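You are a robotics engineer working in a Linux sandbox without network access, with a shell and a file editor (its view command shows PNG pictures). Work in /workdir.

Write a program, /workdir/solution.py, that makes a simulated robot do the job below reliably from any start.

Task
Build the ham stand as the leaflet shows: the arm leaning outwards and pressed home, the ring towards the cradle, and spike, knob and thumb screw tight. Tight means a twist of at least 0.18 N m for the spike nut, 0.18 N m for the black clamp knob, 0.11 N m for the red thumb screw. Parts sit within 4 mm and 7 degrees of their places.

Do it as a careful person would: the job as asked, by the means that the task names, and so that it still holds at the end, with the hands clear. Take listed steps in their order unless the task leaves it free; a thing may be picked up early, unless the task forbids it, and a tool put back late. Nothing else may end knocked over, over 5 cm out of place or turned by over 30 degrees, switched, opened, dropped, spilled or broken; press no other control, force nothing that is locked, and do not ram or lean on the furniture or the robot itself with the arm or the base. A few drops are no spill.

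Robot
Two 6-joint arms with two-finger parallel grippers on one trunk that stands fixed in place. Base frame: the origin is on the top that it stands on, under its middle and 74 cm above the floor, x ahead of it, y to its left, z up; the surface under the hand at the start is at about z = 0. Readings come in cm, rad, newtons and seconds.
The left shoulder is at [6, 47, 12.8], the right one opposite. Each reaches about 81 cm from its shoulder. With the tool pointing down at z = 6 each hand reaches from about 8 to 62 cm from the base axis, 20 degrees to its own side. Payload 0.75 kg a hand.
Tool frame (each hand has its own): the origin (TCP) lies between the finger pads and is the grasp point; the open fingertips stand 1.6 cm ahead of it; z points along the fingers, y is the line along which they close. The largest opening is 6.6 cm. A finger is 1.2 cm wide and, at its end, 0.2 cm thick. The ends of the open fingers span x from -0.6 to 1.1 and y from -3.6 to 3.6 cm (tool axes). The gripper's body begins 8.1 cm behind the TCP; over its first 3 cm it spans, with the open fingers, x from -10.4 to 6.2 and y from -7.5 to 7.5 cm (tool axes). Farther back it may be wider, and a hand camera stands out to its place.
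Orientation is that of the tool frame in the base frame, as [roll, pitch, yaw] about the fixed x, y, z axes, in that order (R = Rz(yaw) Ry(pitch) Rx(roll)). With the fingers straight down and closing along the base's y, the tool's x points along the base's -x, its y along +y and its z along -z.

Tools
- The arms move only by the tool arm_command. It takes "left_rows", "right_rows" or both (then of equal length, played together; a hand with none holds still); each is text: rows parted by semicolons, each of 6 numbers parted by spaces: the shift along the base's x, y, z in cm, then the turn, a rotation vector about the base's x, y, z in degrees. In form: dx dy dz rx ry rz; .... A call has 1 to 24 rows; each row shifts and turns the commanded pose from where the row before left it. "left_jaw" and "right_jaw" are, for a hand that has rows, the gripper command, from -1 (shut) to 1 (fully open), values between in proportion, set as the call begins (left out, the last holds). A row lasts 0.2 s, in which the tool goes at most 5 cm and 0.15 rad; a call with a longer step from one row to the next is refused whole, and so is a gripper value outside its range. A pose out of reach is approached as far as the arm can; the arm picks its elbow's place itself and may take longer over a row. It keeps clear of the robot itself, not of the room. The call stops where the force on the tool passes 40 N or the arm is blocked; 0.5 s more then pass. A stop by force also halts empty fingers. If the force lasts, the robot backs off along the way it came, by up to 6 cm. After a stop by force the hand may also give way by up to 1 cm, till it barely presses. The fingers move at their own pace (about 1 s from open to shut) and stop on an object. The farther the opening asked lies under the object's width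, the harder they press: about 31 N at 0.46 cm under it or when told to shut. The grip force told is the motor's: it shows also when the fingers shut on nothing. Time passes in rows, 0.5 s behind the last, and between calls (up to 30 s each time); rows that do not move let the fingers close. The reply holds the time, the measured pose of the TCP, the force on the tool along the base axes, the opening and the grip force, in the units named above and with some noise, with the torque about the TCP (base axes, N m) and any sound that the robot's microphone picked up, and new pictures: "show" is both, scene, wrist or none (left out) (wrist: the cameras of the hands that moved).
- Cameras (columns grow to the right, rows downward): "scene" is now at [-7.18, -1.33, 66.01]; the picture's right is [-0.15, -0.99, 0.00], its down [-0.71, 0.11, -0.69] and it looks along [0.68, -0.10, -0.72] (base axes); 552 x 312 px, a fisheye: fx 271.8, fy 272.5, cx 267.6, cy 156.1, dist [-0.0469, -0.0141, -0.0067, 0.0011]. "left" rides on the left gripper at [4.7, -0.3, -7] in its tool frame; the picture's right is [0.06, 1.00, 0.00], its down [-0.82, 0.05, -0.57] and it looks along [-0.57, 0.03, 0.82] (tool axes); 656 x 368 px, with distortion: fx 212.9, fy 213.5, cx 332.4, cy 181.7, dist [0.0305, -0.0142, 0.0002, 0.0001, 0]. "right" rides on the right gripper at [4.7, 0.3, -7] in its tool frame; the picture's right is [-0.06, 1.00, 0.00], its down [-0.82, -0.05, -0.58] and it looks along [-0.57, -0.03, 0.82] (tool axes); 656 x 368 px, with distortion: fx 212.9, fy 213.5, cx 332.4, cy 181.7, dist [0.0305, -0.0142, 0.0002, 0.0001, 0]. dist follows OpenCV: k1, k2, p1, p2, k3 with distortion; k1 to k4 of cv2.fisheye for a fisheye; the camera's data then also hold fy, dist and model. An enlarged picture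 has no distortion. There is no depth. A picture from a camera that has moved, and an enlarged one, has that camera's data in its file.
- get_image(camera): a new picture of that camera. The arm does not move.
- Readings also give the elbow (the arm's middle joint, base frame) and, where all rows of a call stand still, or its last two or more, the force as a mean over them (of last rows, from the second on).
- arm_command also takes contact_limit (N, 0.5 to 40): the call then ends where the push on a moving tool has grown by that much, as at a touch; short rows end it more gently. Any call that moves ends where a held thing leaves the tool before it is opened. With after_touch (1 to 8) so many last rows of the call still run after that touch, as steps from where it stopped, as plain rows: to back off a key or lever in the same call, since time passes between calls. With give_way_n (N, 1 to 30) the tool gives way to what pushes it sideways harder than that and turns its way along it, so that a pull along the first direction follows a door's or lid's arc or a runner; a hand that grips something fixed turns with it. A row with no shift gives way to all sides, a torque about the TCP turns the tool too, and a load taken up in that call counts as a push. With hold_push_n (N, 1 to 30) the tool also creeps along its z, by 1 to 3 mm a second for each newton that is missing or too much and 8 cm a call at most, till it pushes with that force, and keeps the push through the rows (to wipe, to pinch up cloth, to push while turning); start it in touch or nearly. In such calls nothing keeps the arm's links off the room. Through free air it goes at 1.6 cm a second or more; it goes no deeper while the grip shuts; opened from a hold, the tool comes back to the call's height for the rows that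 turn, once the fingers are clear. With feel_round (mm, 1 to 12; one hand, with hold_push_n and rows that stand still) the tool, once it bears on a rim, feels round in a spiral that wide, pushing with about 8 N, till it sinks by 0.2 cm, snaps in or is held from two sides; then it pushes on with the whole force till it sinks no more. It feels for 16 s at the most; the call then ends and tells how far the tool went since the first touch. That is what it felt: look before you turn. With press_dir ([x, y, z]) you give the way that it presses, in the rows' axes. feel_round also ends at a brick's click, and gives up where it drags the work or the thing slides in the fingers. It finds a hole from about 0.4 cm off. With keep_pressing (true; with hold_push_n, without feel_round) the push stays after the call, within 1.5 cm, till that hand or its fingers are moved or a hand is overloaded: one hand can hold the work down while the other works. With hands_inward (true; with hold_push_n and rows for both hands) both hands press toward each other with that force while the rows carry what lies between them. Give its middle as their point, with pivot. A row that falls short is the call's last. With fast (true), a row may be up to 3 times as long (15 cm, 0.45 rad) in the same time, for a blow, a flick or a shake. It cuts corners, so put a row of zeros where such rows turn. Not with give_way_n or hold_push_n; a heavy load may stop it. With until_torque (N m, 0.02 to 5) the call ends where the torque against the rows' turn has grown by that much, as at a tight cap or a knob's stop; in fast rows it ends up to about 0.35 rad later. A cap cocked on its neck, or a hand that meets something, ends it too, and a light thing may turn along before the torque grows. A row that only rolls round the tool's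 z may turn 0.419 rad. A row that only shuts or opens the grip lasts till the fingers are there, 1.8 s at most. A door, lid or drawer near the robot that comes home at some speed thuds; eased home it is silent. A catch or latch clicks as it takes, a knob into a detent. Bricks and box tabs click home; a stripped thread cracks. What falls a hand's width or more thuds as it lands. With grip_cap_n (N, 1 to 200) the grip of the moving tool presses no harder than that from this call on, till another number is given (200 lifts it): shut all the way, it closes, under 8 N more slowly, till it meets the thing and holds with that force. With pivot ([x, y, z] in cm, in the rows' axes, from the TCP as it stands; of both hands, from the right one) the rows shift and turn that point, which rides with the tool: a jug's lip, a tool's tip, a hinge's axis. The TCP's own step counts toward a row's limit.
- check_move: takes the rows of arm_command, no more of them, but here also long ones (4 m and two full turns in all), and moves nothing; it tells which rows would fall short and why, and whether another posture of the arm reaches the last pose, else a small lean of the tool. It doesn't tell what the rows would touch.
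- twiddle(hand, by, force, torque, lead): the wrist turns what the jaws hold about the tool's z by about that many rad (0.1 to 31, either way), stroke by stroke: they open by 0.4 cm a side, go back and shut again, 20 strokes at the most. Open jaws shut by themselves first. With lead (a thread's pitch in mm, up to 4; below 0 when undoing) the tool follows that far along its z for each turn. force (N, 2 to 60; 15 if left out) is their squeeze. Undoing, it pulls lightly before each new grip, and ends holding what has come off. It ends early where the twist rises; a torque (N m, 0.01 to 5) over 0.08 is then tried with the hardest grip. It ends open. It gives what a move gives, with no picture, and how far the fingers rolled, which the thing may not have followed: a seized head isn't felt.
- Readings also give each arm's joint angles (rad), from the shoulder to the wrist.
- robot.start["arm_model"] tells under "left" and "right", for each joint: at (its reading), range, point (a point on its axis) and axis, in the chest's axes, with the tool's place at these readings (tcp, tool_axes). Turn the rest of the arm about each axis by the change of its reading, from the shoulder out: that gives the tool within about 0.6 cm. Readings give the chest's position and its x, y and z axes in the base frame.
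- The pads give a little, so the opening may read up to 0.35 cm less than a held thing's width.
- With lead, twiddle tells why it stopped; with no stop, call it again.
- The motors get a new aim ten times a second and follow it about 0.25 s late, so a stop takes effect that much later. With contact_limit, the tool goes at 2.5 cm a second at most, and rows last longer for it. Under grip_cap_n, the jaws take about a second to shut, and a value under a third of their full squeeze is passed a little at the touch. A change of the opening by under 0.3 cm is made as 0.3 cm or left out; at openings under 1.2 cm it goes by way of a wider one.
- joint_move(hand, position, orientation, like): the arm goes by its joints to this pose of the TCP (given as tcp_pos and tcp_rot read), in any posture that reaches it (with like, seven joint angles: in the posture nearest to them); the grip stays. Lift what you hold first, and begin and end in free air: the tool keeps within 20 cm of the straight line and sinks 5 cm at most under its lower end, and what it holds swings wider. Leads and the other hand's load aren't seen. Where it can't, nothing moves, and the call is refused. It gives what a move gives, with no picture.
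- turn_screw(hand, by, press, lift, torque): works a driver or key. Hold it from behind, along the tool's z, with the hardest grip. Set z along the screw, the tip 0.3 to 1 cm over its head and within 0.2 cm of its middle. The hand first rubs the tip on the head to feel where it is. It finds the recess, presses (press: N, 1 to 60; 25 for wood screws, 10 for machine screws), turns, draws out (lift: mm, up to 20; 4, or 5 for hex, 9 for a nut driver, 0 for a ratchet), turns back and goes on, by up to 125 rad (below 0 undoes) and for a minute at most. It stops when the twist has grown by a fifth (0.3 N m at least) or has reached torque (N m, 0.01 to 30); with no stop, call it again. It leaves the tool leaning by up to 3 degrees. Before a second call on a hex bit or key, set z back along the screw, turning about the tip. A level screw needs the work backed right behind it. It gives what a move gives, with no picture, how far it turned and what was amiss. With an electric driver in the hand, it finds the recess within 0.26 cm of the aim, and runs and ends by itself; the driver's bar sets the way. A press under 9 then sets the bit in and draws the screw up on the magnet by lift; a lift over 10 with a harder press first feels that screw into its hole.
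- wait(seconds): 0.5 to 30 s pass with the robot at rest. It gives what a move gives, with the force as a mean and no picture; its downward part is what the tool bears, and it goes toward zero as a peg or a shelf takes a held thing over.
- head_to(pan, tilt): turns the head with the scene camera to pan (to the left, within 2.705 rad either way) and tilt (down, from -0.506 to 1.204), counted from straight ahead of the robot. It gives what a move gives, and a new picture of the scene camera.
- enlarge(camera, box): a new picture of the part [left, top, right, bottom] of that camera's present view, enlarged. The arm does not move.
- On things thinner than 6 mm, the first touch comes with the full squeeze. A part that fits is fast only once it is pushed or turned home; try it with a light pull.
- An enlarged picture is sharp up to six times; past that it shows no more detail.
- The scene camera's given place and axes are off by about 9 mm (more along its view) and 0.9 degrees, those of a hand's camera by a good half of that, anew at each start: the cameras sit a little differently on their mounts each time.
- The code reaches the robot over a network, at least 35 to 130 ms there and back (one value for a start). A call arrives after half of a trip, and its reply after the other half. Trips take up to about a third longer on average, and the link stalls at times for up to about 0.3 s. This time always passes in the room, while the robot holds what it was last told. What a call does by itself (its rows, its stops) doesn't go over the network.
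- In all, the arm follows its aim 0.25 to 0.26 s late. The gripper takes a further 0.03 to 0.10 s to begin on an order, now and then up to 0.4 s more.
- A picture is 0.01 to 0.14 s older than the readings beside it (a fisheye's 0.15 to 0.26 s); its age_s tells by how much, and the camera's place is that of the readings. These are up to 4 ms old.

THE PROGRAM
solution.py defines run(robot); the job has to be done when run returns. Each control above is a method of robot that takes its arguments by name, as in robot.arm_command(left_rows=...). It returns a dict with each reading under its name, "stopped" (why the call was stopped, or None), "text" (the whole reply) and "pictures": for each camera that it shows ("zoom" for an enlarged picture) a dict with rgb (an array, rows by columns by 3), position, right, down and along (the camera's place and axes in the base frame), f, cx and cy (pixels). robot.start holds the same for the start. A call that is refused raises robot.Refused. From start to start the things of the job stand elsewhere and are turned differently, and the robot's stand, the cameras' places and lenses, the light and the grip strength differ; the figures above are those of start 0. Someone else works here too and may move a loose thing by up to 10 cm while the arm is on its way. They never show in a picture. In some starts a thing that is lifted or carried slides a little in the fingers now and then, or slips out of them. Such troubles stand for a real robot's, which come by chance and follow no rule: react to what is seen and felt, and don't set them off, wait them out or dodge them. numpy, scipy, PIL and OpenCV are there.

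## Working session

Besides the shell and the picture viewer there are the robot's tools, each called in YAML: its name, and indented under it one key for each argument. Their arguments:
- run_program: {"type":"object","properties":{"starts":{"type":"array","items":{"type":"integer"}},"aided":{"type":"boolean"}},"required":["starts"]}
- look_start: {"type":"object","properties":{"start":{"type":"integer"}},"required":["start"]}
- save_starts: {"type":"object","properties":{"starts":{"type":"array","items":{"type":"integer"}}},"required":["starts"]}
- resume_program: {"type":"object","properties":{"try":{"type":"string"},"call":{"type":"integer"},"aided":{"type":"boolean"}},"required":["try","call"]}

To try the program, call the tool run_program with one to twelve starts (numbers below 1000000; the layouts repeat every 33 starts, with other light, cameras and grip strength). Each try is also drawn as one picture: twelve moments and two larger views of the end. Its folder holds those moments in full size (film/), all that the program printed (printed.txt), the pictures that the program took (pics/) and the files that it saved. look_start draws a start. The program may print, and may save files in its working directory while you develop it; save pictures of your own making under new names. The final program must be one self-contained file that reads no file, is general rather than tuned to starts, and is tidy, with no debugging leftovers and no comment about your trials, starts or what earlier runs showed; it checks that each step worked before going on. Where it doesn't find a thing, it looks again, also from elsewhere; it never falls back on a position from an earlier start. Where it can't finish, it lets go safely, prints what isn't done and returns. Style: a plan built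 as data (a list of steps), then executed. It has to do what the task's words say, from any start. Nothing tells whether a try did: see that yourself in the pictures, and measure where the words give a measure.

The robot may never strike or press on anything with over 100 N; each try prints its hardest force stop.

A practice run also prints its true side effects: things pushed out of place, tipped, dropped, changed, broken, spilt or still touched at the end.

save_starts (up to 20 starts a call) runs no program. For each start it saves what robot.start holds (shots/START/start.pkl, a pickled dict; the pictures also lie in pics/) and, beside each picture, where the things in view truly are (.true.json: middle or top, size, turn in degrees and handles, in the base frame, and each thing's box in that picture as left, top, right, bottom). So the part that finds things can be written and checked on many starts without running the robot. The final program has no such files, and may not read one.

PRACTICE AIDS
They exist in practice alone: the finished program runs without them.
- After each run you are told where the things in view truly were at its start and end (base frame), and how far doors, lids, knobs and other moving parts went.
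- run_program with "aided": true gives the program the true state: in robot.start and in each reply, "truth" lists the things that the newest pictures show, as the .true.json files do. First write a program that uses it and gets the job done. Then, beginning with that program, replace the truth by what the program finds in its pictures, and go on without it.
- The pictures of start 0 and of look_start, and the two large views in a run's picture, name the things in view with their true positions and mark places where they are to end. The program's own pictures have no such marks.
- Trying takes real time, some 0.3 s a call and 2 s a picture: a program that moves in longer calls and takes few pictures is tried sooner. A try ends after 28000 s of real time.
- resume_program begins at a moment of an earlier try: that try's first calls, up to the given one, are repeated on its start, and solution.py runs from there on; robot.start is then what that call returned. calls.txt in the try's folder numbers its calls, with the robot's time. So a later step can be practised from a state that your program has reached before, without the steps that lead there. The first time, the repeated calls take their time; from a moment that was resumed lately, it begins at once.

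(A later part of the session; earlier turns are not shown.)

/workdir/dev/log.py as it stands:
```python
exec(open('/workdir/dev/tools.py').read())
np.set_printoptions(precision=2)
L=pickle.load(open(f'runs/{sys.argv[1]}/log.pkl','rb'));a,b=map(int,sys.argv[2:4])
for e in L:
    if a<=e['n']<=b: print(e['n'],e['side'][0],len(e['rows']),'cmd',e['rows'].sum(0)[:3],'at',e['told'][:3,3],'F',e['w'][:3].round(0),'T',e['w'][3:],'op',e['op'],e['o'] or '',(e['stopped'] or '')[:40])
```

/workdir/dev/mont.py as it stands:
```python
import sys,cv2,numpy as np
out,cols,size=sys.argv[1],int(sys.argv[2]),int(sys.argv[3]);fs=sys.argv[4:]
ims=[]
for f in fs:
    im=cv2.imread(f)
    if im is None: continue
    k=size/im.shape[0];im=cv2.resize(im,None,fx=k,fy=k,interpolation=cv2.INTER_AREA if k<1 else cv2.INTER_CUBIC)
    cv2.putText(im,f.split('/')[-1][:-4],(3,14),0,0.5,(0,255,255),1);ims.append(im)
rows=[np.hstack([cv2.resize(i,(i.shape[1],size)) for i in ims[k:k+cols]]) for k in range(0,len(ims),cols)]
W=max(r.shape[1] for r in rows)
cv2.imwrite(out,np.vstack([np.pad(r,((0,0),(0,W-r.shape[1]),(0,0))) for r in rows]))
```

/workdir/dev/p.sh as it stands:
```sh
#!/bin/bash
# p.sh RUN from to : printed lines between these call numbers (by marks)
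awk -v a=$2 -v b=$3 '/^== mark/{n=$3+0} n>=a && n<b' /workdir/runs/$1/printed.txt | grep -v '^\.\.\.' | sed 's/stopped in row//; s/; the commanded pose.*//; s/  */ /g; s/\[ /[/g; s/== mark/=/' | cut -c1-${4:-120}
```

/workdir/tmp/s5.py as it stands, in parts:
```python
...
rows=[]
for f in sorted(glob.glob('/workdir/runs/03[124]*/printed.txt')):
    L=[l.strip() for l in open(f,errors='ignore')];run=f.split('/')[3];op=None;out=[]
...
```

View /workdir/tmp/m.png

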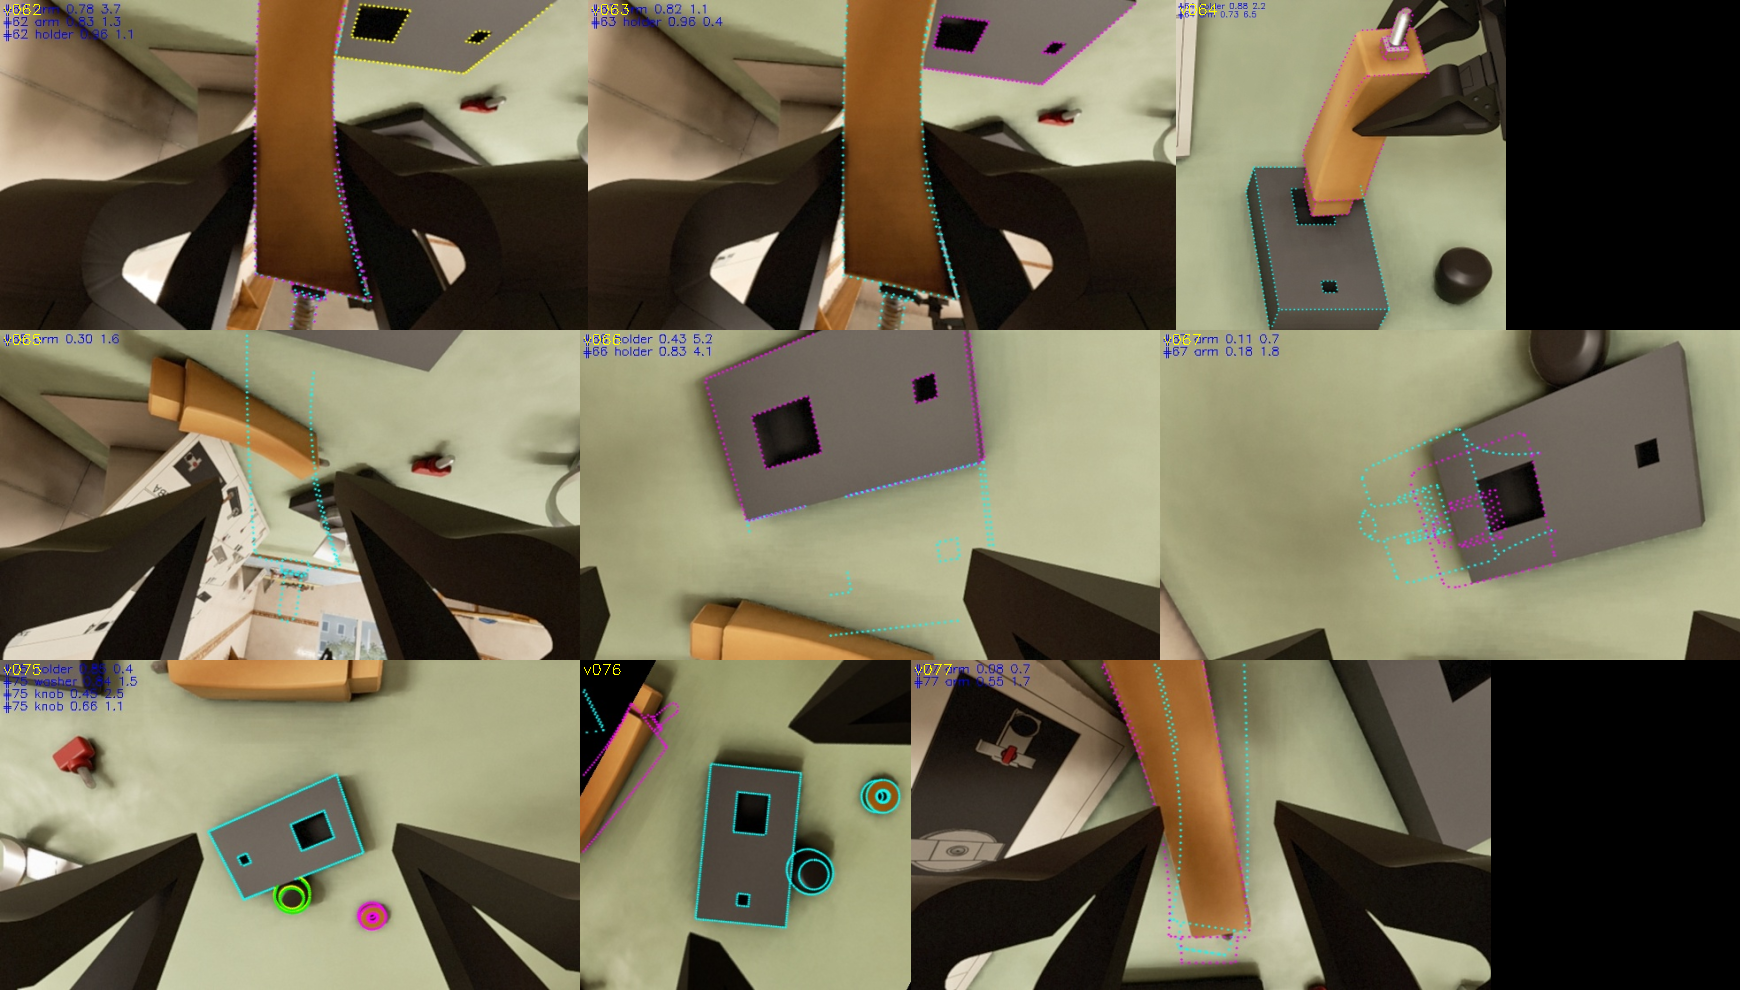

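```bash
cd /workdir && grep -E -B3 -A1 "arm felt" runs/0[2-3]*/printed.txt | grep -E "scene arm|arm through|arm felt|arm down" | sed 's/runs\///; s/\/printed.txt//' | tr -s ' ' | cut -c1-150 | tail -60; grep -h "arm through gate" runs/0[2-3]*/printed.txt | wc -l; grep -h "scene arm" runs/03*/printed.txt | awk '{print $5, $7}' | sort -k2 -n | tail -12 | tr '\n' ';'; grep -h "scene arm" runs/03*/printed.txt | awk '{print $5}' | sort -n | head -12 | tr '\n' ';'
```

```text
023_start4- arm through gate 1.65 [0.06 0.02 1.96] axis [0.2 0.1] yaw -0.1 F [6.4, 0.3, 8.4] [-0.37, 0.24, 0.25] op 3.06
023_start4: arm felt [0.1 0.01 0.25] axis [0.3 0.2] yaw -0.4 F [2.8, 2.1, 3.6] [-0.18, -0.08, 0.03] op 3.06
025_start18- #53 scene arm sup 0.75 surp 4.5 d [-0.46 -0.12 0.18] [ 1. -0.3 0.1]
025_start18- arm through gate 2.25 [0.02 0.03 2.04] axis [0.1 0. ] yaw -0.2 F [3.3, -1.8, 9.7] op 3.0
025_start18: arm felt [ 0.25 -0.05 0.17] axis [-0.1 0.1] yaw -0.2 F [-4.3, -2.7, 1.1] op 3.0
025_start18- arm down [ 0.24 -0.04 0.16] axis [-0.2 0.3] yaw -0.1 F [-13.5, -11.9, 10.6] op 3.0
025_start8- #53 scene arm sup 0.72 surp 4.3 d [-0.35 -0.12 0.25] [ 0.6 -0.6 1.2]
025_start8- arm through gate 2.25 [0.12 0.03 2.11] axis [ 0.3 -0.2] yaw -0.3 F [4.2, -0.2, 8.4] op 3.0
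025_start8: arm felt [ 0.25 -0.03 0.31] axis [-0.1 -0.3] yaw -0.7 F [-2.0, -1.0, 0.7] op 3.0
027_start10- #44 scene arm sup 0.74 surp 4.4 d [-0.2 -0.14 0.35] [ 1. 0.4 -0.3]
027_start10- arm through gate 2.25 [-0.15 -0.46 2.45] axis [0.6 1. ] yaw -0.1 F [2.5, -0.7, 9.1] op 3.14
027_start10: arm felt [-0.17 -0.19 0.5 ] axis [1.3 1.3] yaw -1.9 F [4.7, -0.2, 7.9] op 3.11
027_start10- arm down [-0.16 -0.22 0.5 ] axis [0.4 0.5] yaw -0.1 F [-9.1, -1.1, 14.9] op 3.11
027_start16- #59 scene arm sup 0.37 surp 2.6 d [-0.19 -0.07 -0.1 ] [-0.4 -0.1 0. ]
027_start16- arm through gate 2.25 [-0.07 -0.15 2.08] axis [-0.4 0.8] yaw -0.8 F [-4.1, 0.8, 11.4] op 2.97
027_start16: arm felt [-0.04 -0.06 0.41] axis [1.6 1. ] yaw -0.6 F [0.5, 2.3, 2.1] op 2.97
027_start17- #62 scene arm sup 0.83 surp 4.4 d [ 0.23 -0.19 -0.34] [-0.2 -0.1 -0.2]
027_start17- arm through gate 2.25 [-0.11 -0.01 1.98] axis [-0.2 0.5] yaw -0.2 F [1.2, -0.4, 5.8] op 2.99
027_start17: arm felt [-0.02 -0.69 0.12] axis [-0. 2.5] yaw 2.2 F [4.2, 1.3, 9.2] op 3.0
027_start17- arm down [-0.08 -0.31 0.07] axis [-0.1 0.7] yaw 1.0 F [-4.5, 1.9, 8.0] op 3.0
027_start2- arm through gate 2.25 [-0.04 -0.13 2.06] axis [-0. 0.5] yaw -0.2 F [-3.3, 0.4, 10.6] op 3.01
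027_start2: arm felt [-0.04 -0.27 1.94] axis [-0.4 0.8] yaw -2.8 F [1.1, 3.1, 7.2] op 3.04
027_start32- #62 scene arm sup 0.84 surp 2.6 d [-0.02 -0.17 -0.11] [-0.5 0.2 -0.1]
027_start32- arm through gate 2.25 [-0.01 -0.1 2.09] axis [ 0.4 -0.1] yaw -0.1 F [13.8, 19.9, 6.2] op 3.32
027_start32: arm felt [-0.3 -0.01 0.42] axis [ 2.1 -0.4] yaw -0.1 F [0.9, 1.8, 1.2] op 3.32
027_start32- arm down [-0.3 0.03 0.39] axis [ 0.8 -0.3] yaw -0.1 F [-7.2, -13.5, 1.7] op 3.32
027_start6- #56 scene arm sup 0.82 surp 2.5 d [-0.05 -0.02 0.12] [-0.7 -0.6 0.2]
027_start6- arm through gate 2.25 [ 0.03 -0.13 2.04] axis [0.1 0.4] yaw -0.2 F [-2.3, 0.0, 10.3] op 3.02
027_start6: arm felt [ 0.02 -0.14 0.34] axis [0. 0.7] yaw -0.5 F [0.2, 1.4, 1.7] op 3.02
031_start39- #51 scene arm sup 0.81 surp 3.6 d [-0.08 -0.35 0.18] [-0.5 -0.1 0. ]
031_start39- arm through gate 2.25 [-0.04 -0.29 2.23] axis [-0.6 0.9] yaw -0.8 F [-2.8, 1.3, 11.5] op 3.04
031_start39: arm felt [-0.33 -0.21 1.67] axis [1.8 0.8] yaw -3.7 F [0.5, 3.4, 0.5] op 3.04
031_start39- arm down [-0.34 -0.01 0.09] axis [-0.1 0.6] yaw -1.1 F [1.2, 3.9, 2.9] op 3.04
031_start49- #51 scene arm sup 0.84 surp 1.8 d [ 0.03 -0.12 0.05] [-0.2 -0. -0. ]
031_start49- arm through gate 2.25 [-0.07 -0.11 1.98] axis [0.3 0.3] yaw 0.3 F [-2.6, 0.5, 8.2] op 2.98
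031_start49: arm felt [-0.16 -0.1 0.27] axis [0.5 0.6] yaw -1.1 F [0.0, 2.2, 1.8] op 2.98
031_start49- arm down [-0.18 -0.24 0.25] axis [0.5 0.7] yaw -0.2 F [-4.9, 8.6, 6.8] op 2.98
031_start59- #65 scene arm sup 0.73 surp 5.3 d [-0.04 0.38 0.22] [ 0.3 -0.5 0.2]
031_start59- arm through gate 2.25 [ 0.15 -0.16 2.09] axis [-0.5 0.6] yaw -0.1 F [-1.0, 2.5, 7.0] op 3.0
031_start59: arm felt [ 0.15 -0.15 1.3 ] axis [-0.8 1.1] yaw -0.4 F [-0.5, 1.1, -0.9] op 3.0
031_start59- arm down [ 0.12 -0.32 0.3 ] axis [-0.4 0.8] yaw -0.1 F [-0.3, 0.4, 9.9] op 3.0
034_start101- arm through gate 2.25 [ 0.06 -0.3 2.18] axis [0.2 0.7] yaw -0.3 F [-1.8, 0.0, 12.7] op 3.02
034_start101: arm felt [ 0.25 -0.07 0.45] axis [0.5 0.6] yaw -0.2 F [0.1, 0.8, -0.1] op 3.02
034_start129- #67 scene arm sup 0.74 surp 3.0 d [-0.09 0.08 -0.22] [ 0.2 0. -0.3]
034_start129- arm through gate 2.25 [-0.06 -0.03 2.16] axis [-0. 0.4] yaw 0.2 F [1.3, -1.8, 4.6] op 3.02
034_start129: arm felt [-0.19 -0.03 0.29] axis [0. 0.9] yaw -0.0 F [1.0, -0.4, 1.1] op 3.02
034_start129- arm down [-0.17 -0.15 0.29] axis [0.4 0.4] yaw 0.1 F [-11.7, 19.0, 7.4] op 3.02
038_start134- arm through gate 2.25 [-0.14 -0.16 2.36] axis [0. 0.9] yaw -0.6 F [-2.9, -1.2, 11.8] op 3.03
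038_start134: arm felt [ 0.16 -0.04 0.77] axis [0.3 0.6] yaw -0.3 F [1.7, 1.5, -0.1] op 3.03
038_start134- arm down [ 0.07 -0.13 0.63] axis [-0.2 1. ] yaw -0.4 F [-15.2, 17.6, 16.9] op 3.03
038_start142- #64 scene arm sup 0.73 surp 6.5 d [ 0.12 -0.58 -0.16] [-2.6 1. 1. ]
038_start142- arm through gate 2.25 [-0.16 -0.25 2.3 ] axis [0.5 0.7] yaw -0.2 F [1.1, -0.1, 12.4] op 2.98
038_start142: arm felt [-0.04 -0.34 1.97] axis [0.4 1.1] yaw -2.2 F [5.1, 0.8, 11.9] op 2.98
038_start142: arm felt [-0.25 -1.23 1.19] axis [0.7 0.7] yaw -3.5 F [0.9, 0.7, -0.4] op 2.98
038_start142- arm down [-0.08 -1.28 0.84] axis [0.9 0.7] yaw 0.3 F [-3.3, 2.7, 8.4] op 3.0
038_start142: arm felt [-0.08 -0.68 -0.69] axis [0.2 0.3] yaw 1.4 F [-2.7, -0.7, 1.0] op 2.98
038_start142- arm down [ 0.16 -0.23 -0.56] axis [-0.2 -0.2] yaw 0.6 F [12.5, 4.5, -4.3] op 2.98
58
0.71 3.7;0.86 3.8;0.70 3.9;0.73 3.9;0.78 4.2;0.77 4.3;0.88 4.3;0.77 4.8;0.79 4.9;0.73 5.3;0.86 6.3;0.73 6.5;sup;sup;sup;sup;sup;sup;sup;sup;sup;sup;sup;0.19;
```

```bash
cd /workdir && dev/p.sh 038_start149 285 330 200 | head -40; python dev/log.py 038_start149 303 316 | cut -c1-250; dev/p.sh 038_start142 150 250 170 | grep -v "^ #" | head -30
```

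```text
= 288: pick arm
arm plan r( 8,-19 t 0) l( 8,-20 t40) l(b 39, 20 t51) 1s
 #48 right arm sup 0.81 surp 0.7 d [0.03 0.02 -0.01] [-0.2 0.3 0. ]
 #49 right arm sup 0.77 surp 1.6 d [-0.04 -0.05 0.16] [-0.5 0.4 -0.2]
= 296: let_go arm
arm plan l( 8,-20 t40) l(b 39, 20 t51) 0s
 #50 left arm sup 0.43 surp 4.4 d [-0.51 -0.41 0.37] [-0.3 0.6 0.7]
 #50 left arm WARY sup 0.69 surp 2.1 d [-0.12 -0.87 0.31] [-0.3 0.4 3. ]
 #51 left arm sup 0.04 surp 0.7 d [-0.02 -0. 0.01] [0.1 -0. 0.1]
 #51 left arm WARY sup 0.46 surp 3.1 d [-0.14 -1.27 0.19] [-0.4 0.1 3.7]
 STOPPED 2 (left hand): the force on the tool passed its limit at 40 N (the readings are from after the 
fit: the left hand was stopped: 2 (left hand): the force on the tool passed its limit at 40 N (the readings are from after the stop)
= 313: begin fit arm
arm plan l( 7,-21 t41) l(b 39, 20 t51) 0s
 #52 left arm sup 0.04 surp 0.6 d [0.03 -0.02 0.04] [-0.1 -0.1 0.1]
 #52 left arm WARY sup 0.75 surp 4.8 d [-0.27 -3.72 -0.12] [0.5 -0.3 3.4]
fit: the arm lies otherwise than planned
= 317: begin fit arm
arm plan l( 7,-25 t50) l(b 39, 20 t42) 0s
 #53 left arm sup 0.75 surp 1.1 d [-0.06 -0.03 -0.07] [-0. -0. -0.]
 #54 left arm sup 0.65 surp 0.2 d [0. -0.01 -0. ] [0. -0. -0.]
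 #55 left arm sup 0.68 surp 0.7 d [0.02 -0.02 0.13] [-0.6 0.2 -0.2]
303 l 2 cmd [-1.31 -1.7  -1.45] at [  9.17 -19.92   5.93] F [-0. 15. 11.] T [ 0.04  0.36 -0.01] op 4.5  
304 l 2 cmd [-0.56  0.98 -2.15] at [  9.16 -19.92   5.91] F [  5. -14.  18.] T [ 0.15  0.43 -0.07] op 4.46  
305 l 2 cmd [-0.57  0.72 -1.54] at [  9.02 -19.64   5.83] F [ 2.  3. 21.] T [-0.34  0.57  0.33] op 4.43  
306 l 1 cmd [-0.37  0.35 -1.37] at [  9.06 -19.65   5.88] F [ 1.  4. 10.] T [ 0.08  0.13 -0.04] op 4.46 {'hop': array([ 4.1, -3.6, 14.2])} 
307 l 2 cmd [-0.17  0.13 -0.47] at [  9.06 -19.65   5.87] F [ 0.  7. 13.] T [-0.11  0.41  0.04] op 4.5  
308 l 1 cmd [-0.4   0.36 -1.41] at [  9.06 -19.65   5.87] F [ 0.  8. 11.] T [-0.12  0.41  0.03] op 4.5 {'hop': array([ 4. , -3.6, 14.1])} 
310 l 3 cmd [-1.07 -2.41 -0.87] at [  8.27 -22.11   5.89] F [ 1. 16. 16.] T [-0.08  0.39 -0.08] op 4.5  
311 l 2 cmd [-0.59  0.99 -3.23] at [  8.27 -22.1    5.85] F [ 3. 13. 32.] T [ 0.48  0.99 -0.41] op 4.5  
312 l 2 cmd [-0.56  0.65 -2.51] at [  8.26 -22.12   5.92] F [-2.  9.  0.] T [-0.12 -0.11 -0.02] op 4.5  stopped in row 2 (left hand): the force 
313 l 3 cmd [0.47 2.16 2.91] at [  8.69 -20.09   7.74] F [  3. -21.  -2.] T [ 0.25 -0.02 -0.13] op 4.5  
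314 l 4 cmd [-0.81  1.02  0.96] at [  8.02 -19.26  10.77] F [-1.  3.  2.] T [-0.06 -0.01  0.02] op 4.5  
315 l 3 cmd [ 0.19  0.06 -5.19] at [  8.08 -19.13   5.76] F [-0. -3.  6.] T [ 0.24  0.07 -0.14] op 4.5  
= 150: let_go nut
nut plan l(28, 36 t 0) l(b 34, -1 t 0) 1s
= 164: pick nut
nut plan l(b 34, -1 t 2) 0s
 STOPPED 3 (left hand): the held thing left the tool
fit: the nut has slipped out of the fingers
= 165: begin find_all
nut 1.19; #37 chart left nut[28.6 36.6 2. ] MISSING [] []
= 183: begin fit nut
nut plan l(29, 37 t 0) l(b 34, -1 t 0) 1s
= 196: pick nut
nut plan l(b 34, -1 t 1) 0s
 nut through gate 1.05 [-0.08 0.12 0.98] axis [0.6 -0.5] yaw -5.0 F [11.3, -21.6, 4.4] op 2.44
fit: the nut does not go onto the base
= 208: begin fit nut
nut plan l(b 34, -1 t 0) 0s
 nut through gate 1.05 [-0.16 0.07 1.35] axis [0.9 -0.6] yaw -4.8 F [6.4, -11.8, 16.3] op 2.42
fit: the nut does not go onto the base
nut plan l(40, 14 t 2) 0s
nut plan l(34, 18 t26) 0s
= 230: let_go nut
= 230: begin fit nut
nut plan l(34, 18 t 0) l(b 34, -1 t 0) 1s
= 242: pick nut
nut plan l(b 34, -1 t 0) 0s
 nut through gate 1.05 [-0.05 0.06 0.8 ] axis [0.5 -0.3] yaw 9.9 F [12.1, -22.3, 2.6] op 2.44
```

```bash
cd /workdir && r=runs/038_start149; q=runs/038_start142; python dev/mont.py tmp/m.png 3 300 $r/v049.jpg $r/v050.jpg $r/v051.jpg $r/v052.jpg $q/v037.jpg $q/v038.jpg $q/v039.jpg $q/v040.jpg $q/v041.jpg $q/v042.jpg $q/v043.jpg $q/v044.jpg; python dev/log.py 038_start149 297 304 | cut -c1-250; dev/p.sh 038_start142 165 230 170 | head -50
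```

```text
297 r 16 cmd [ 19.32 -26.14  22.44] at [ 27.23 -44.39  28.57] F [ 2.  1. -6.] T [-0.06 -0.23 -0.04] op 4.46  
298 r 3 cmd [-3.12 -5.72  3.4 ] at [ 24.2  -50.04  31.94] F [ 2.  0. -6.] T [ 0.05 -0.24  0.03] op 4.46  
299 l 17 cmd [ 15.74 -31.1   -7.06] at [40.01 19.   24.5 ] F [-8.  5. -4.] T [ 0.25  0.16 -0.05] op 4.5  
300 l 16 cmd [-23.06 -33.38 -14.94] at [ 16.9  -14.17   9.25] F [-4. 13.  0.] T [ 0.19  0.   -0.12] op 4.5  
301 l 3 cmd [-7.38 -3.28 -3.54] at [ 10.   -17.59   5.93] F [-2. 14.  5.] T [ 0.25  0.06 -0.2 ] op 4.5  
303 l 2 cmd [-1.31 -1.7  -1.45] at [  9.17 -19.92   5.93] F [-0. 15. 11.] T [ 0.04  0.36 -0.01] op 4.5  
304 l 2 cmd [-0.56  0.98 -2.15] at [  9.16 -19.92   5.91] F [  5. -14.  18.] T [ 0.15  0.43 -0.07] op 4.46  
= 165: begin find_all
 #35 chart left MISSING ['nut'] [('nut', 1.1)]
 #36 chart scene MISSING ['nut'] [('nut', 0.99), ('nut', 0.9), ('nut', 0.86)]
nut 1.19; #37 chart left nut[28.6 36.6 2. ] MISSING [] []
= 183: begin fit nut
nut plan l(29, 37 t 0) l(b 34, -1 t 0) 1s
 #38 left nut sup 0.65 surp 0.6 d [-0.06 0.04 0.03] [-0.1 -0.2 -0.4]
 #39 left nut sup 0.65 surp 0.7 d [-0. 0.01 0.05] [0.1 -0.1 -0.6]
 #40 left nut sup 0.78 surp 1.2 d [0.03 0.02 0.05] [-0.3 -0.6 3.4]
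= 196: pick nut
nut plan l(b 34, -1 t 1) 0s
 #41 left nut sup 0.84 surp 2.1 d [-0.03 0.03 -0.27] [0. -0.2 -0. ]
 #41 left base sup 0.83 surp 1.4 d [-0.12 -0.02 -0.07] [-0.3 0.1 0.2]
 #41 left cradle sup 0.80 surp 0.9 d [0.02 -0.01 0.08] [-0. -0.1 -0. ]
 #41 left dish sup 0.97 surp 0.4 d [-0.01 0.02 -0.03] [0.1 -0. 0. ]
 nut through gate 1.05 [-0.08 0.12 0.98] axis [0.6 -0.5] yaw -5.0 F [11.3, -21.6, 4.4] op 2.44
fit: the nut does not go onto the base
= 208: begin fit nut
nut plan l(b 34, -1 t 0) 0s
 #42 left nut sup 0.76 surp 3.7 d [0.01 0.06 -0.77] [1. -0.1 -1. ]
 #42 left nut WARY sup 0.75 surp 1.6 d [0.01 0.06 -0.78] [0.8 -0.2 -2.3]
 #42 left base sup 0.85 surp 0.6 d [-0.05 0.01 -0.04] [-0.1 0. 0. ]
 #42 left cradle sup 0.86 surp 0.9 d [0.01 -0.01 0.07] [-0. 0. -0.]
 #42 left dish sup 0.97 surp 0.5 d [0.01 0.01 -0.03] [0.1 -0.1 0. ]
 nut through gate 1.05 [-0.16 0.07 1.35] axis [0.9 -0.6] yaw -4.8 F [6.4, -11.8, 16.3] op 2.42
fit: the nut does not go onto the base
nut plan l(40, 14 t 2) 0s
 #43 left nut sup 0.57 surp 3.5 d [0.31 -0.31 0.17] [-9.1 -10.6 0.9]
 #43 left nut WARY sup 0.91 surp 2.0 d [0.52 -0.58 0.09] [-18.3 -16.9 1.8]
nut plan l(34, 18 t26) 0s
 #44 left nut sup 0.77 surp 0.3 d [0. 0.01 0.02] [-0.1 -0.1 0.2]
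 #45 left nut sup 0.79 surp 0.4 d [-0. 0.03 0.02] [0.1 0.2 -0.5]
```

View /workdir/tmp/m.png

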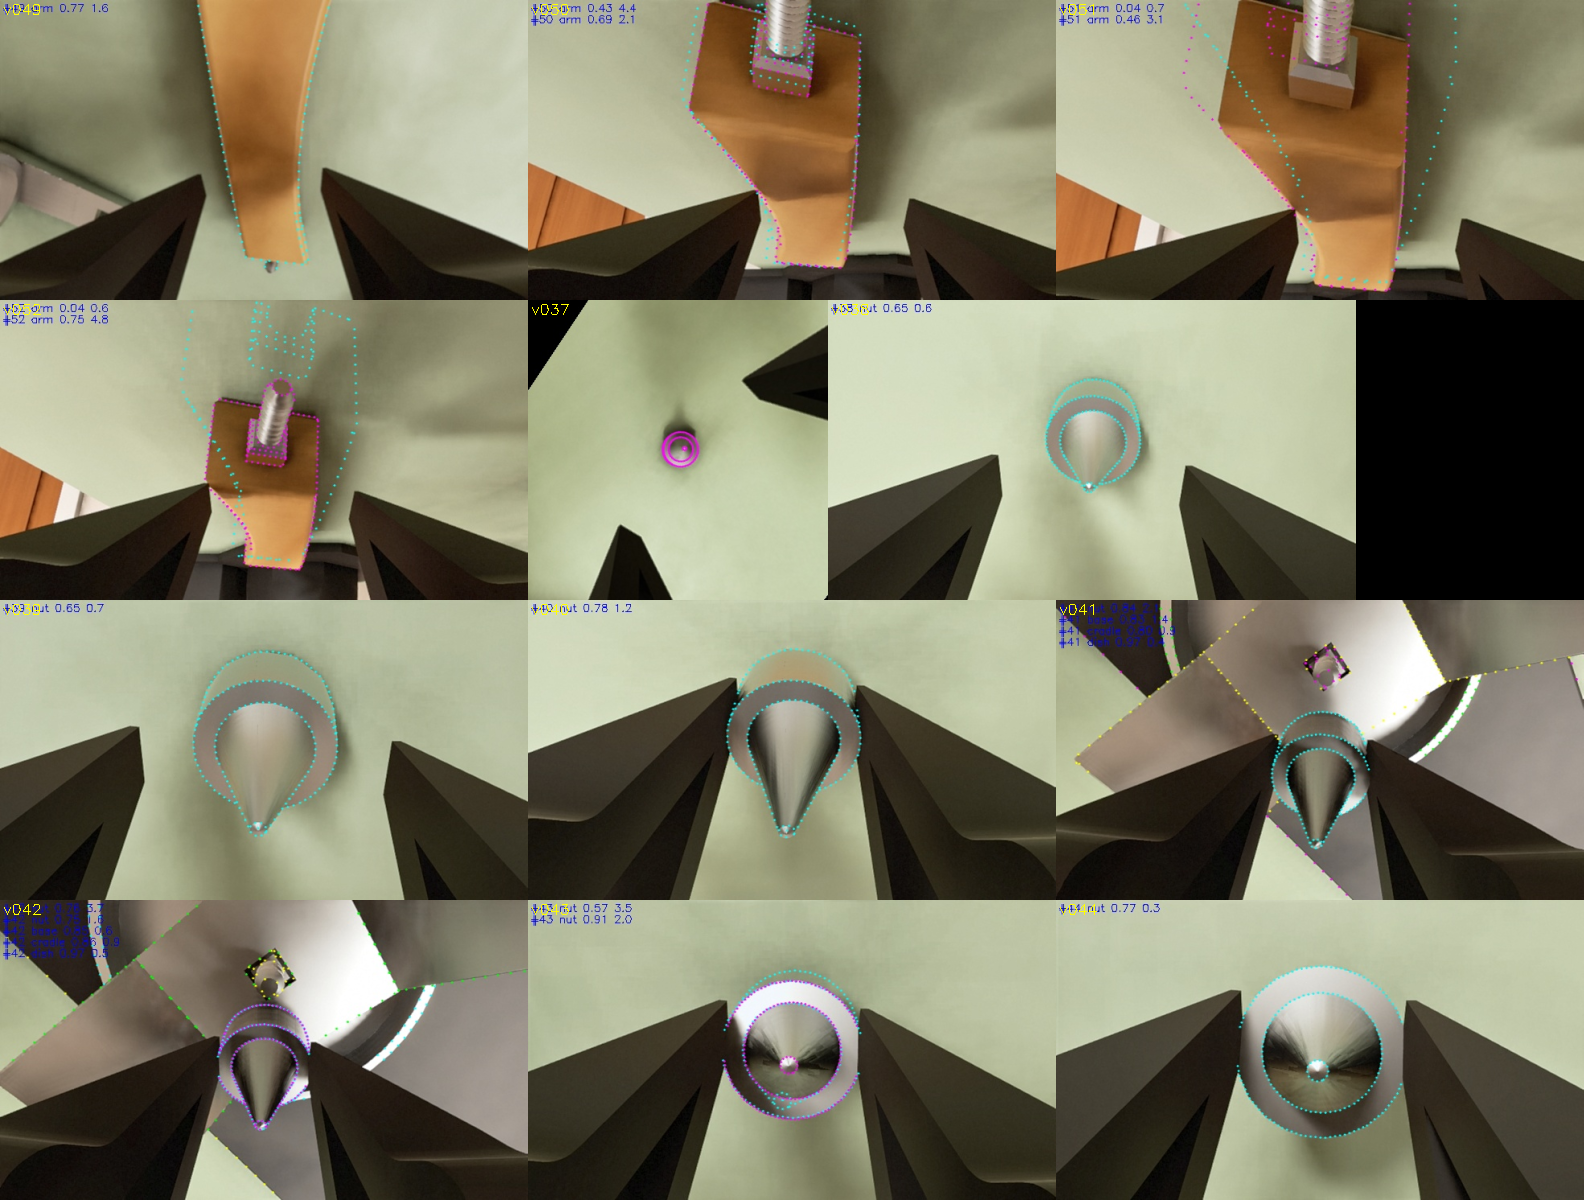

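```bash
cd /workdir && cat src/75_planner.py
```

```text
# ---------------------------------------------------------------- planning where to hold a part and where to put it

STAND_OFF = 4.0     # how far the hand is drawn back to look at what it takes or has left


@dataclass
class Berth:
    """A pose in which a part stays when the hand lets go: on the table or in a seat."""
    place: np.ndarray
    seat: Seat = None
    cost: float = 0.0
    lean: float = 0.0       # how far the hand leans to one finger's side

    @property
    def rise(self):
        return self.seat.gates[0] + 0.8 if self.seat else 1.5


@dataclass
class Hold:
    """A hand's grasp on a part at a berth. The spin is a turn after which the part looks the same."""
    side: str
    grasp: Grasp
    spin: np.ndarray
    berth: Berth

    def tool(self, place):
        """The tool's pose when the part has this one."""
        return place @ self.spin @ self.grasp.tool @ askew(self.berth.lean)


def askew(lean):
    return shift(z=0.6) @ turn(X * lean) @ shift(z=-0.6)


def actual_grasp(world, name):
    side, in_hand = world.carrier[name], world.belief.poses[name]
    square = angle_between(in_hand[:3, 2], -Z) < 10 * DEG and np.linalg.norm(inv(in_hand)[:2, 3]) < 0.6
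    return Grasp(inv(in_hand), world.openings[side], 0.0, square)


def room_on_table(world, boxes, points):
    """How far points are from the boxes, and from the strip along the table's edge."""
    return np.minimum(distances(boxes, points).min(axis=0), world.inland(points) - 5)


def free_spots(world, name, avoid=(), radius=None):
    """Well spread places on the table with room for a part, or for a disc of this radius."""
    spots = np.array(list(product(np.arange(6, 52, 2.0), np.arange(-56, 57, 2.0), [1.0])))
    room = room_on_table(world, world.obstacles(ignore=[name]) + list(avoid), spots) - (radius or KINDS[name].shape.radius)
    costs = 0.5 * np.maximum(5 - room, 0) + 0.03 * np.linalg.norm(spots - world.place(name)[:3, 3], axis=1)
    costs[room < 1.5] = np.inf
    chosen = []
    while np.isfinite(costs.min()) and len(chosen) < 48:
        chosen.append(spots[costs.argmin(), :2])
        costs[np.linalg.norm(spots - spots[costs.argmin()], axis=1) < 7] = np.inf
    return chosen


def table_berths(world, name, ups, avoid=()):
    kind, boxes, berths = KINDS[name], world.obstacles(ignore=[name]) + list(avoid), []
    for spot, up in product(free_spots(world, name, avoid, min(kind.shape.radius, 4.0)), ups):
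        for yaw in kind.yaws(up, np.pi / 6):
            place = kind.rest(up, spot, yaw)
            room = room_on_table(world, boxes, apply(place, kind.hull)).min()
            cost = 0.5 * max(5 - room, 0) + 0.03 * np.linalg.norm(spot - world.place(name)[:2, 3])
            berths += [Berth(place, None, cost + 3 * (kind.round and abs(up[2]) < 0.9))] * int(room > 1.5)
    return berths


def seat_berth(world, seat, cost=0.0):
    return Berth(world.seat_place(seat), seat, cost)


class Regrasps:
    """Finds the easiest way, by one grasp or several, from where a part is to one of the goals."""

    def __init__(self, world, name, starts, goals, stops=(), grasps=None, ignore=()):
        """Without starts, the part starts in the hand that holds it."""
        self.kind, self.holder = KINDS[name], None if starts else world.carrier[name]
        self.berths, self.starts = (starts or [None]) + goals + list(stops), len(starts) or 1
        self.goals = slice(self.starts, self.starts + len(goals))
        self.grasps = (grasps or self.kind.grasps) + ([] if starts else [actual_grasp(world, name)])
        self.tools = self.kind.spins[None] @ np.array([grasp.tool for grasp in self.grasps])[:, None]
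        self.boxes, self.over_table = world.obstacles(ignore=[name, *ignore]), {}
        self.extra = np.tile([8 + grasp.cost for grasp in self.grasps], 2)
        self.extra += world.random.uniform(0, 5 * world.wary, len(self.extra))
        self.costs = np.array([self.ease(berth) for berth in self.berths], np.float32)
        if self.holder:
            self.costs[0, list(SIDES).index(self.holder), -1] = 0

    def ease(self, berth):
        """For each hand, grasp and spin: how awkward the arm's posture is at this berth."""
        costs = np.full((2, *self.tools.shape[:2]), np.inf)
        if berth is None:
            return costs
        level, tools = (*berth.place[2].round(3), berth.lean), self.tools @ askew(berth.lean) if berth.lean else self.tools
        if level not in self.over_table:
            heights = berth.place[2] @ tools
            corners = np.array([np.pad(hand_corners(grasp.opening), ((0, 0), (0, 1)), constant_values=1)
                                for grasp in self.grasps])
            lowest = heights @ corners.transpose(0, 2, 1) - 0.4 * (corners[:, None, :, 2] < -5)
            lowest[-1] += 0.35 * bool(self.holder)
            self.over_table[level] = (lowest.min(axis=2) > 0.02) & (heights[..., 2] < -0.3)
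        usable = self.over_table[level]
        if berth.seat and berth.seat.torque:
            usable = usable & np.array([grasp.square for grasp in self.grasps])[:, None]
        tools = berth.place @ tools[usable]
        tilt = np.arccos(np.clip(-tools[:, 2, 2], -1, 1))
        for index, side in enumerate(SIDES):
            if np.linalg.norm(berth.place[:3, 3] - shoulder(side)) < 88:
                joints = joints_for(side, np.array([tools, shift(z=berth.rise) @ tools, tools @ shift(z=-STAND_OFF)]))
                spare = (leeway(joints) + [[0], [0], [0.08]]).min(axis=0)
                cost = 12 * np.maximum(0.3 - spare, 0) + 2 * tilt ** 2 + 0.1 * joints[0, :, 5] ** 2 + joints[0, :, 3] ** 2
                costs[index][usable] = np.where(spare > 0.02, cost, np.inf)
        return costs

    def crowding(self, hold):
        """The added cost of things near the hand, and over it."""
        tool = hold.tool(hold.berth.place)
        back = tool @ shift(z=-STAND_OFF)
        joints = joints_for(hold.side, np.array([tool, back, shift(z=hold.berth.rise) @ tool, shift(z=8) @ back]))
        space, room = Space(hold.side, self.boxes, hold.grasp.opening), 3.0
        for posture in joints[:3]:
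            room = min(room, space.room(posture))
            if room < -0.05:
                return np.inf
        return 4 * max(0.0, 1.2 - room) + 10 * max(0.0, 0.3 - room) + 2 * np.clip(1.2 - space.room(joints[3]), 0, 3)

    def cheapest(self, best):
        """The cost of the cheapest way, and its holds as (berth, hand and grasp)."""
        stay = np.array([berth.cost if berth else 0 for berth in self.berths])
        starting = np.arange(len(best)) < self.starts
        reached, rounds, found = np.where(starting, stay, np.inf), [], (np.inf, None)
        for _ in range(4):
            picks = reached[:, None] + best
            puts = picks.min(axis=0) + self.extra + best
            rounds.append((picks.argmin(axis=0), puts.argmin(axis=1)))
            reached = np.where(starting, np.inf, puts.min(axis=1) + stay)
            berth = self.starts + reached[self.goals].argmin()
            if reached[berth] < found[0]:
                found = (reached[berth], [])
                for sources, grasps in rounds[::-1]:
                    found[1][:0] = [(sources[grasps[berth]], grasps[berth]), (berth, grasps[berth])]
                    berth = sources[grasps[berth]]
            reached[self.goals] = np.inf
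            if reached.min() + 8 >= found[0]:
                break
        return found

    def solve(self):
        """The cost and the holds. What stands near a hold is only looked at once the hold seems worth having."""
        costs = self.costs.reshape(len(self.berths), -1, self.kind.turns)
        best, checked = costs.min(axis=2), np.zeros(costs.shape, bool)
        checked[0] = self.holder is not None
        while True:
            total, way = self.cheapest(best)
            if way is None:
                return np.inf, []
            holds, sure = [], True
            for berth, option in way:
                side, grasp = list(SIDES)[option // len(self.grasps)], self.grasps[option % len(self.grasps)]
                while True:
                    spin = costs[berth, option].argmin()
                    hold = Hold(side, grasp, self.kind.spins[spin], self.berths[berth])
                    if checked[berth, option, spin] or np.isinf(costs[berth, option, spin]):
                        break
                    costs[berth, option, spin] += self.crowding(hold)
                    checked[berth, option, spin] = True
                sure &= costs[berth, option, spin] < best[berth, option] + 0.2
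                best[berth, option] = costs[berth, option, spin]
                holds.append(hold)
            if sure:
                return total, holds


def plan_holds(world, name, goals, avoid=()):
    """The holds that bring a part to one of the goals: where it is taken, where it is put, and so on."""
    kind, carrier, place = KINDS[name], world.carrier[name], world.place(name)
    starts = [] if carrier in SIDES else [Berth(place, world.seats.get(name))]
    if carrier is None:
        starts += [Berth(place, None, 2 + 0.3 * abs(lean), lean * DEG) for lean in kind.leans]
    lodgings = [seat_berth(world, seat) for seat in LODGINGS.get(name, []) if seat.carrier in world.carrier]
    as_it_lies = kind.settled(place)[2, :3]
    likely = [up for up in kind.rests if max(up @ as_it_lies, up @ Z, up @ kind.rests[0]) > 0.99]
    cost, holds = Regrasps(world, name, starts, goals).solve() if goals else (np.inf, [])
    for ups, enough in ((likely, 19), (kind.rests, np.inf)):
        if goals and cost >= enough:
            cost, holds = Regrasps(world, name, starts, goals, table_berths(world, name, ups, avoid) + lodgings).solve()
    topples = [] if holds or as_it_lies @ Z > 0.99 else table_berths(world, name, kind.topples, avoid)
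    if topples:
        holds = Regrasps(world, name, starts, topples, grasps=kind.grasps + list(kind.rescues)).solve()[1]
    if not holds:
        raise Trouble(f'no hand can bring the {name} to its place', name)
    return holds


def seat_on_base(name):
    return np.eye(4) if name == 'base' else seat_on_base(SEATS[name].carrier) @ SEATS[name].place


def hemmed_in(world, name):
    """Whether a part will be hard to get at once the parts before it stand on the base."""
    earlier, berths = list(SEATS)[:list(SEATS).index(name)], [Berth(world.place(name))]
    without, beside = (Regrasps(world, name, berths, berths, ignore=earlier) for _ in range(2))
    beside.boxes += [(world.place('base') @ seat_on_base(other) @ frame, *sizes)
                     for other in earlier for frame, *sizes in KINDS[other].boxes]
    return beside.solve()[0] > without.solve()[0] + 5


def elbow_room(base):
    """The parts of the table, round the stud and the socket, from which the stand will keep the hands."""
    return [drum(10, 0, 3, STUD_X, base), drum(14, 0, 3, SOCKET_X, base)]


# ---------------------------------------------------------------- planning how to draw the base within reach

GYRATION = 20.0     # how far from its middle the base's friction acts


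def spare_reach(places):
    """For each pose of the base and each threaded part: by how much the nearer hand outreaches it from above."""
    wrists = np.array([(seat_on_base(name) @ shift(z=seat.gates[0] + STAND_OFF + WRIST + TIP + 1.6))[:, 3]
                       for name, seat in SEATS.items() if seat.torque])
    wrists = (places @ wrists.T).swapaxes(-1, -2)[..., :3]
    reach = np.min([np.linalg.norm(wrists - shoulder(side), axis=-1) for side in SIDES], axis=0)
    return np.minimum(UPPER_ARM + FOREARM - 0.5 - reach, np.linalg.norm(wrists[..., :2], axis=-1) - 13)


def dragged(place, handle, way):
    """The poses through which the base slides when a point of it is drawn along the way."""
    path = [place]
    for _ in range(8):
        lever = np.cross(Z, path[-1][:3, :3] @ handle) / GYRATION
        pull = np.linalg.solve(np.eye(3) + np.outer(lever, lever), way / 8)
        path.append(nudge(path[-1], np.r_[pull, Z * (lever @ pull) / GYRATION]))


def pan_lag(side, point, way):
    """How far the base's friction holds the arm's soft first joint back."""
    return 0.002 * np.cross(point - shoulder(side), unit(way))[2]


def strain(side, tools, way):
    """How hard it is to drag from these tool poses: across a long lever, outwards, or inwards with a stretched elbow."""
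    point, elbows = tools[0, 0, :3, 3], np.clip(joints_for(side, tools)[..., 2], 0.2, 1.5)
    lag = abs(pan_lag(side, point, way)) * np.linalg.norm(point - shoulder(side))
    outwards = unit(point - shoulder(side)) @ unit(way)
    return (8 * max(0.0, lag - 2.5) ** 2 + 60 * max(0.0, outwards - 0.4)
            + 20 * np.maximum(abs(outwards) / np.sin(elbows) - 1.15, 0))


@dataclass
class Drag:
    hold: Hold
    handle: np.ndarray
    way: np.ndarray
    path: np.ndarray
    in_the_way: list


def plan_drag(world, balked):
    """The drag that brings the threads best within reach for the least upset, or None if none is worth it.

    It shuns the likes of the drags that have balked."""
    def awkwardness(place):
        return np.sum(np.maximum(3.5 - spare_reach(place), 0) ** 1.5)

    start, options = world.place('base'), []
    for x, way in product((STUD_X, SOCKET_X), product(range(-20, 21, 2), range(-24, 25, 2), [0])):
        path = dragged(start, x * X, np.array(way, float))
        options.append((awkwardness(path[-1]) + 0.15 * np.linalg.norm(way), x * X, np.array(way, float), path))
    rim = block(38, 15, 0.5, PLATE_TOP).cloud(1.5)
    fixed = ROBOT_BOXES + world.walls + [part for name in ('holder', 'leaflet') for part in world.boxes(name)]
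    loose = [name for name in SEATS if world.carrier.get(name, '') is None]
    best = (awkwardness(start) - 1, None)
    for cost, handle, way, path in sorted(options, key=lambda option: option[0]):
        if cost >= best[0]:
            break
        swept = [apply(place, rim) for place in path[::2]]

        def crowds(boxes, margin):
            gaps = np.array([distances(boxes, points).min(axis=1) for points in swept])
            return np.any(gaps < np.minimum(gaps[0] - 0.2, margin + 0.1 * np.linalg.norm(way)))

        if crowds(fixed, 1.5) or world.inland(swept[-1]).min() < 2:
            continue
        in_the_way = [name for name in loose if crowds(world.boxes(name), 2.5)]
        grasps = [grasp for grasp in KINDS['base'].grasps if abs(grasp.tool[0, 3] - handle[0]) < 2
                  and abs((start @ grasp.tool)[:3, 1] @ unit(way)) > 0.7]
        cost += 2.5 * len(in_the_way)
        if cost < best[0] and grasps:
            regrasps = Regrasps(world, 'base', [Berth(start)], [Berth(path[-1])], [], grasps, in_the_way)
            for index, side in enumerate(SIDES):
                alike = [drag.hold.side == side and drag.handle[0] == handle[0] and angle_between(drag.way, way) < 0.3
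                         for drag in balked]
                regrasps.costs[0, index] += strain(side, start @ regrasps.tools, way) + 15 * sum(alike)
            ease, holds = regrasps.solve()
            if holds and cost + 0.3 * (ease - 8) < best[0]:
                best = (cost + 0.3 * (ease - 8), Drag(holds[0], handle, way, path, in_the_way))
    return best[1]
```

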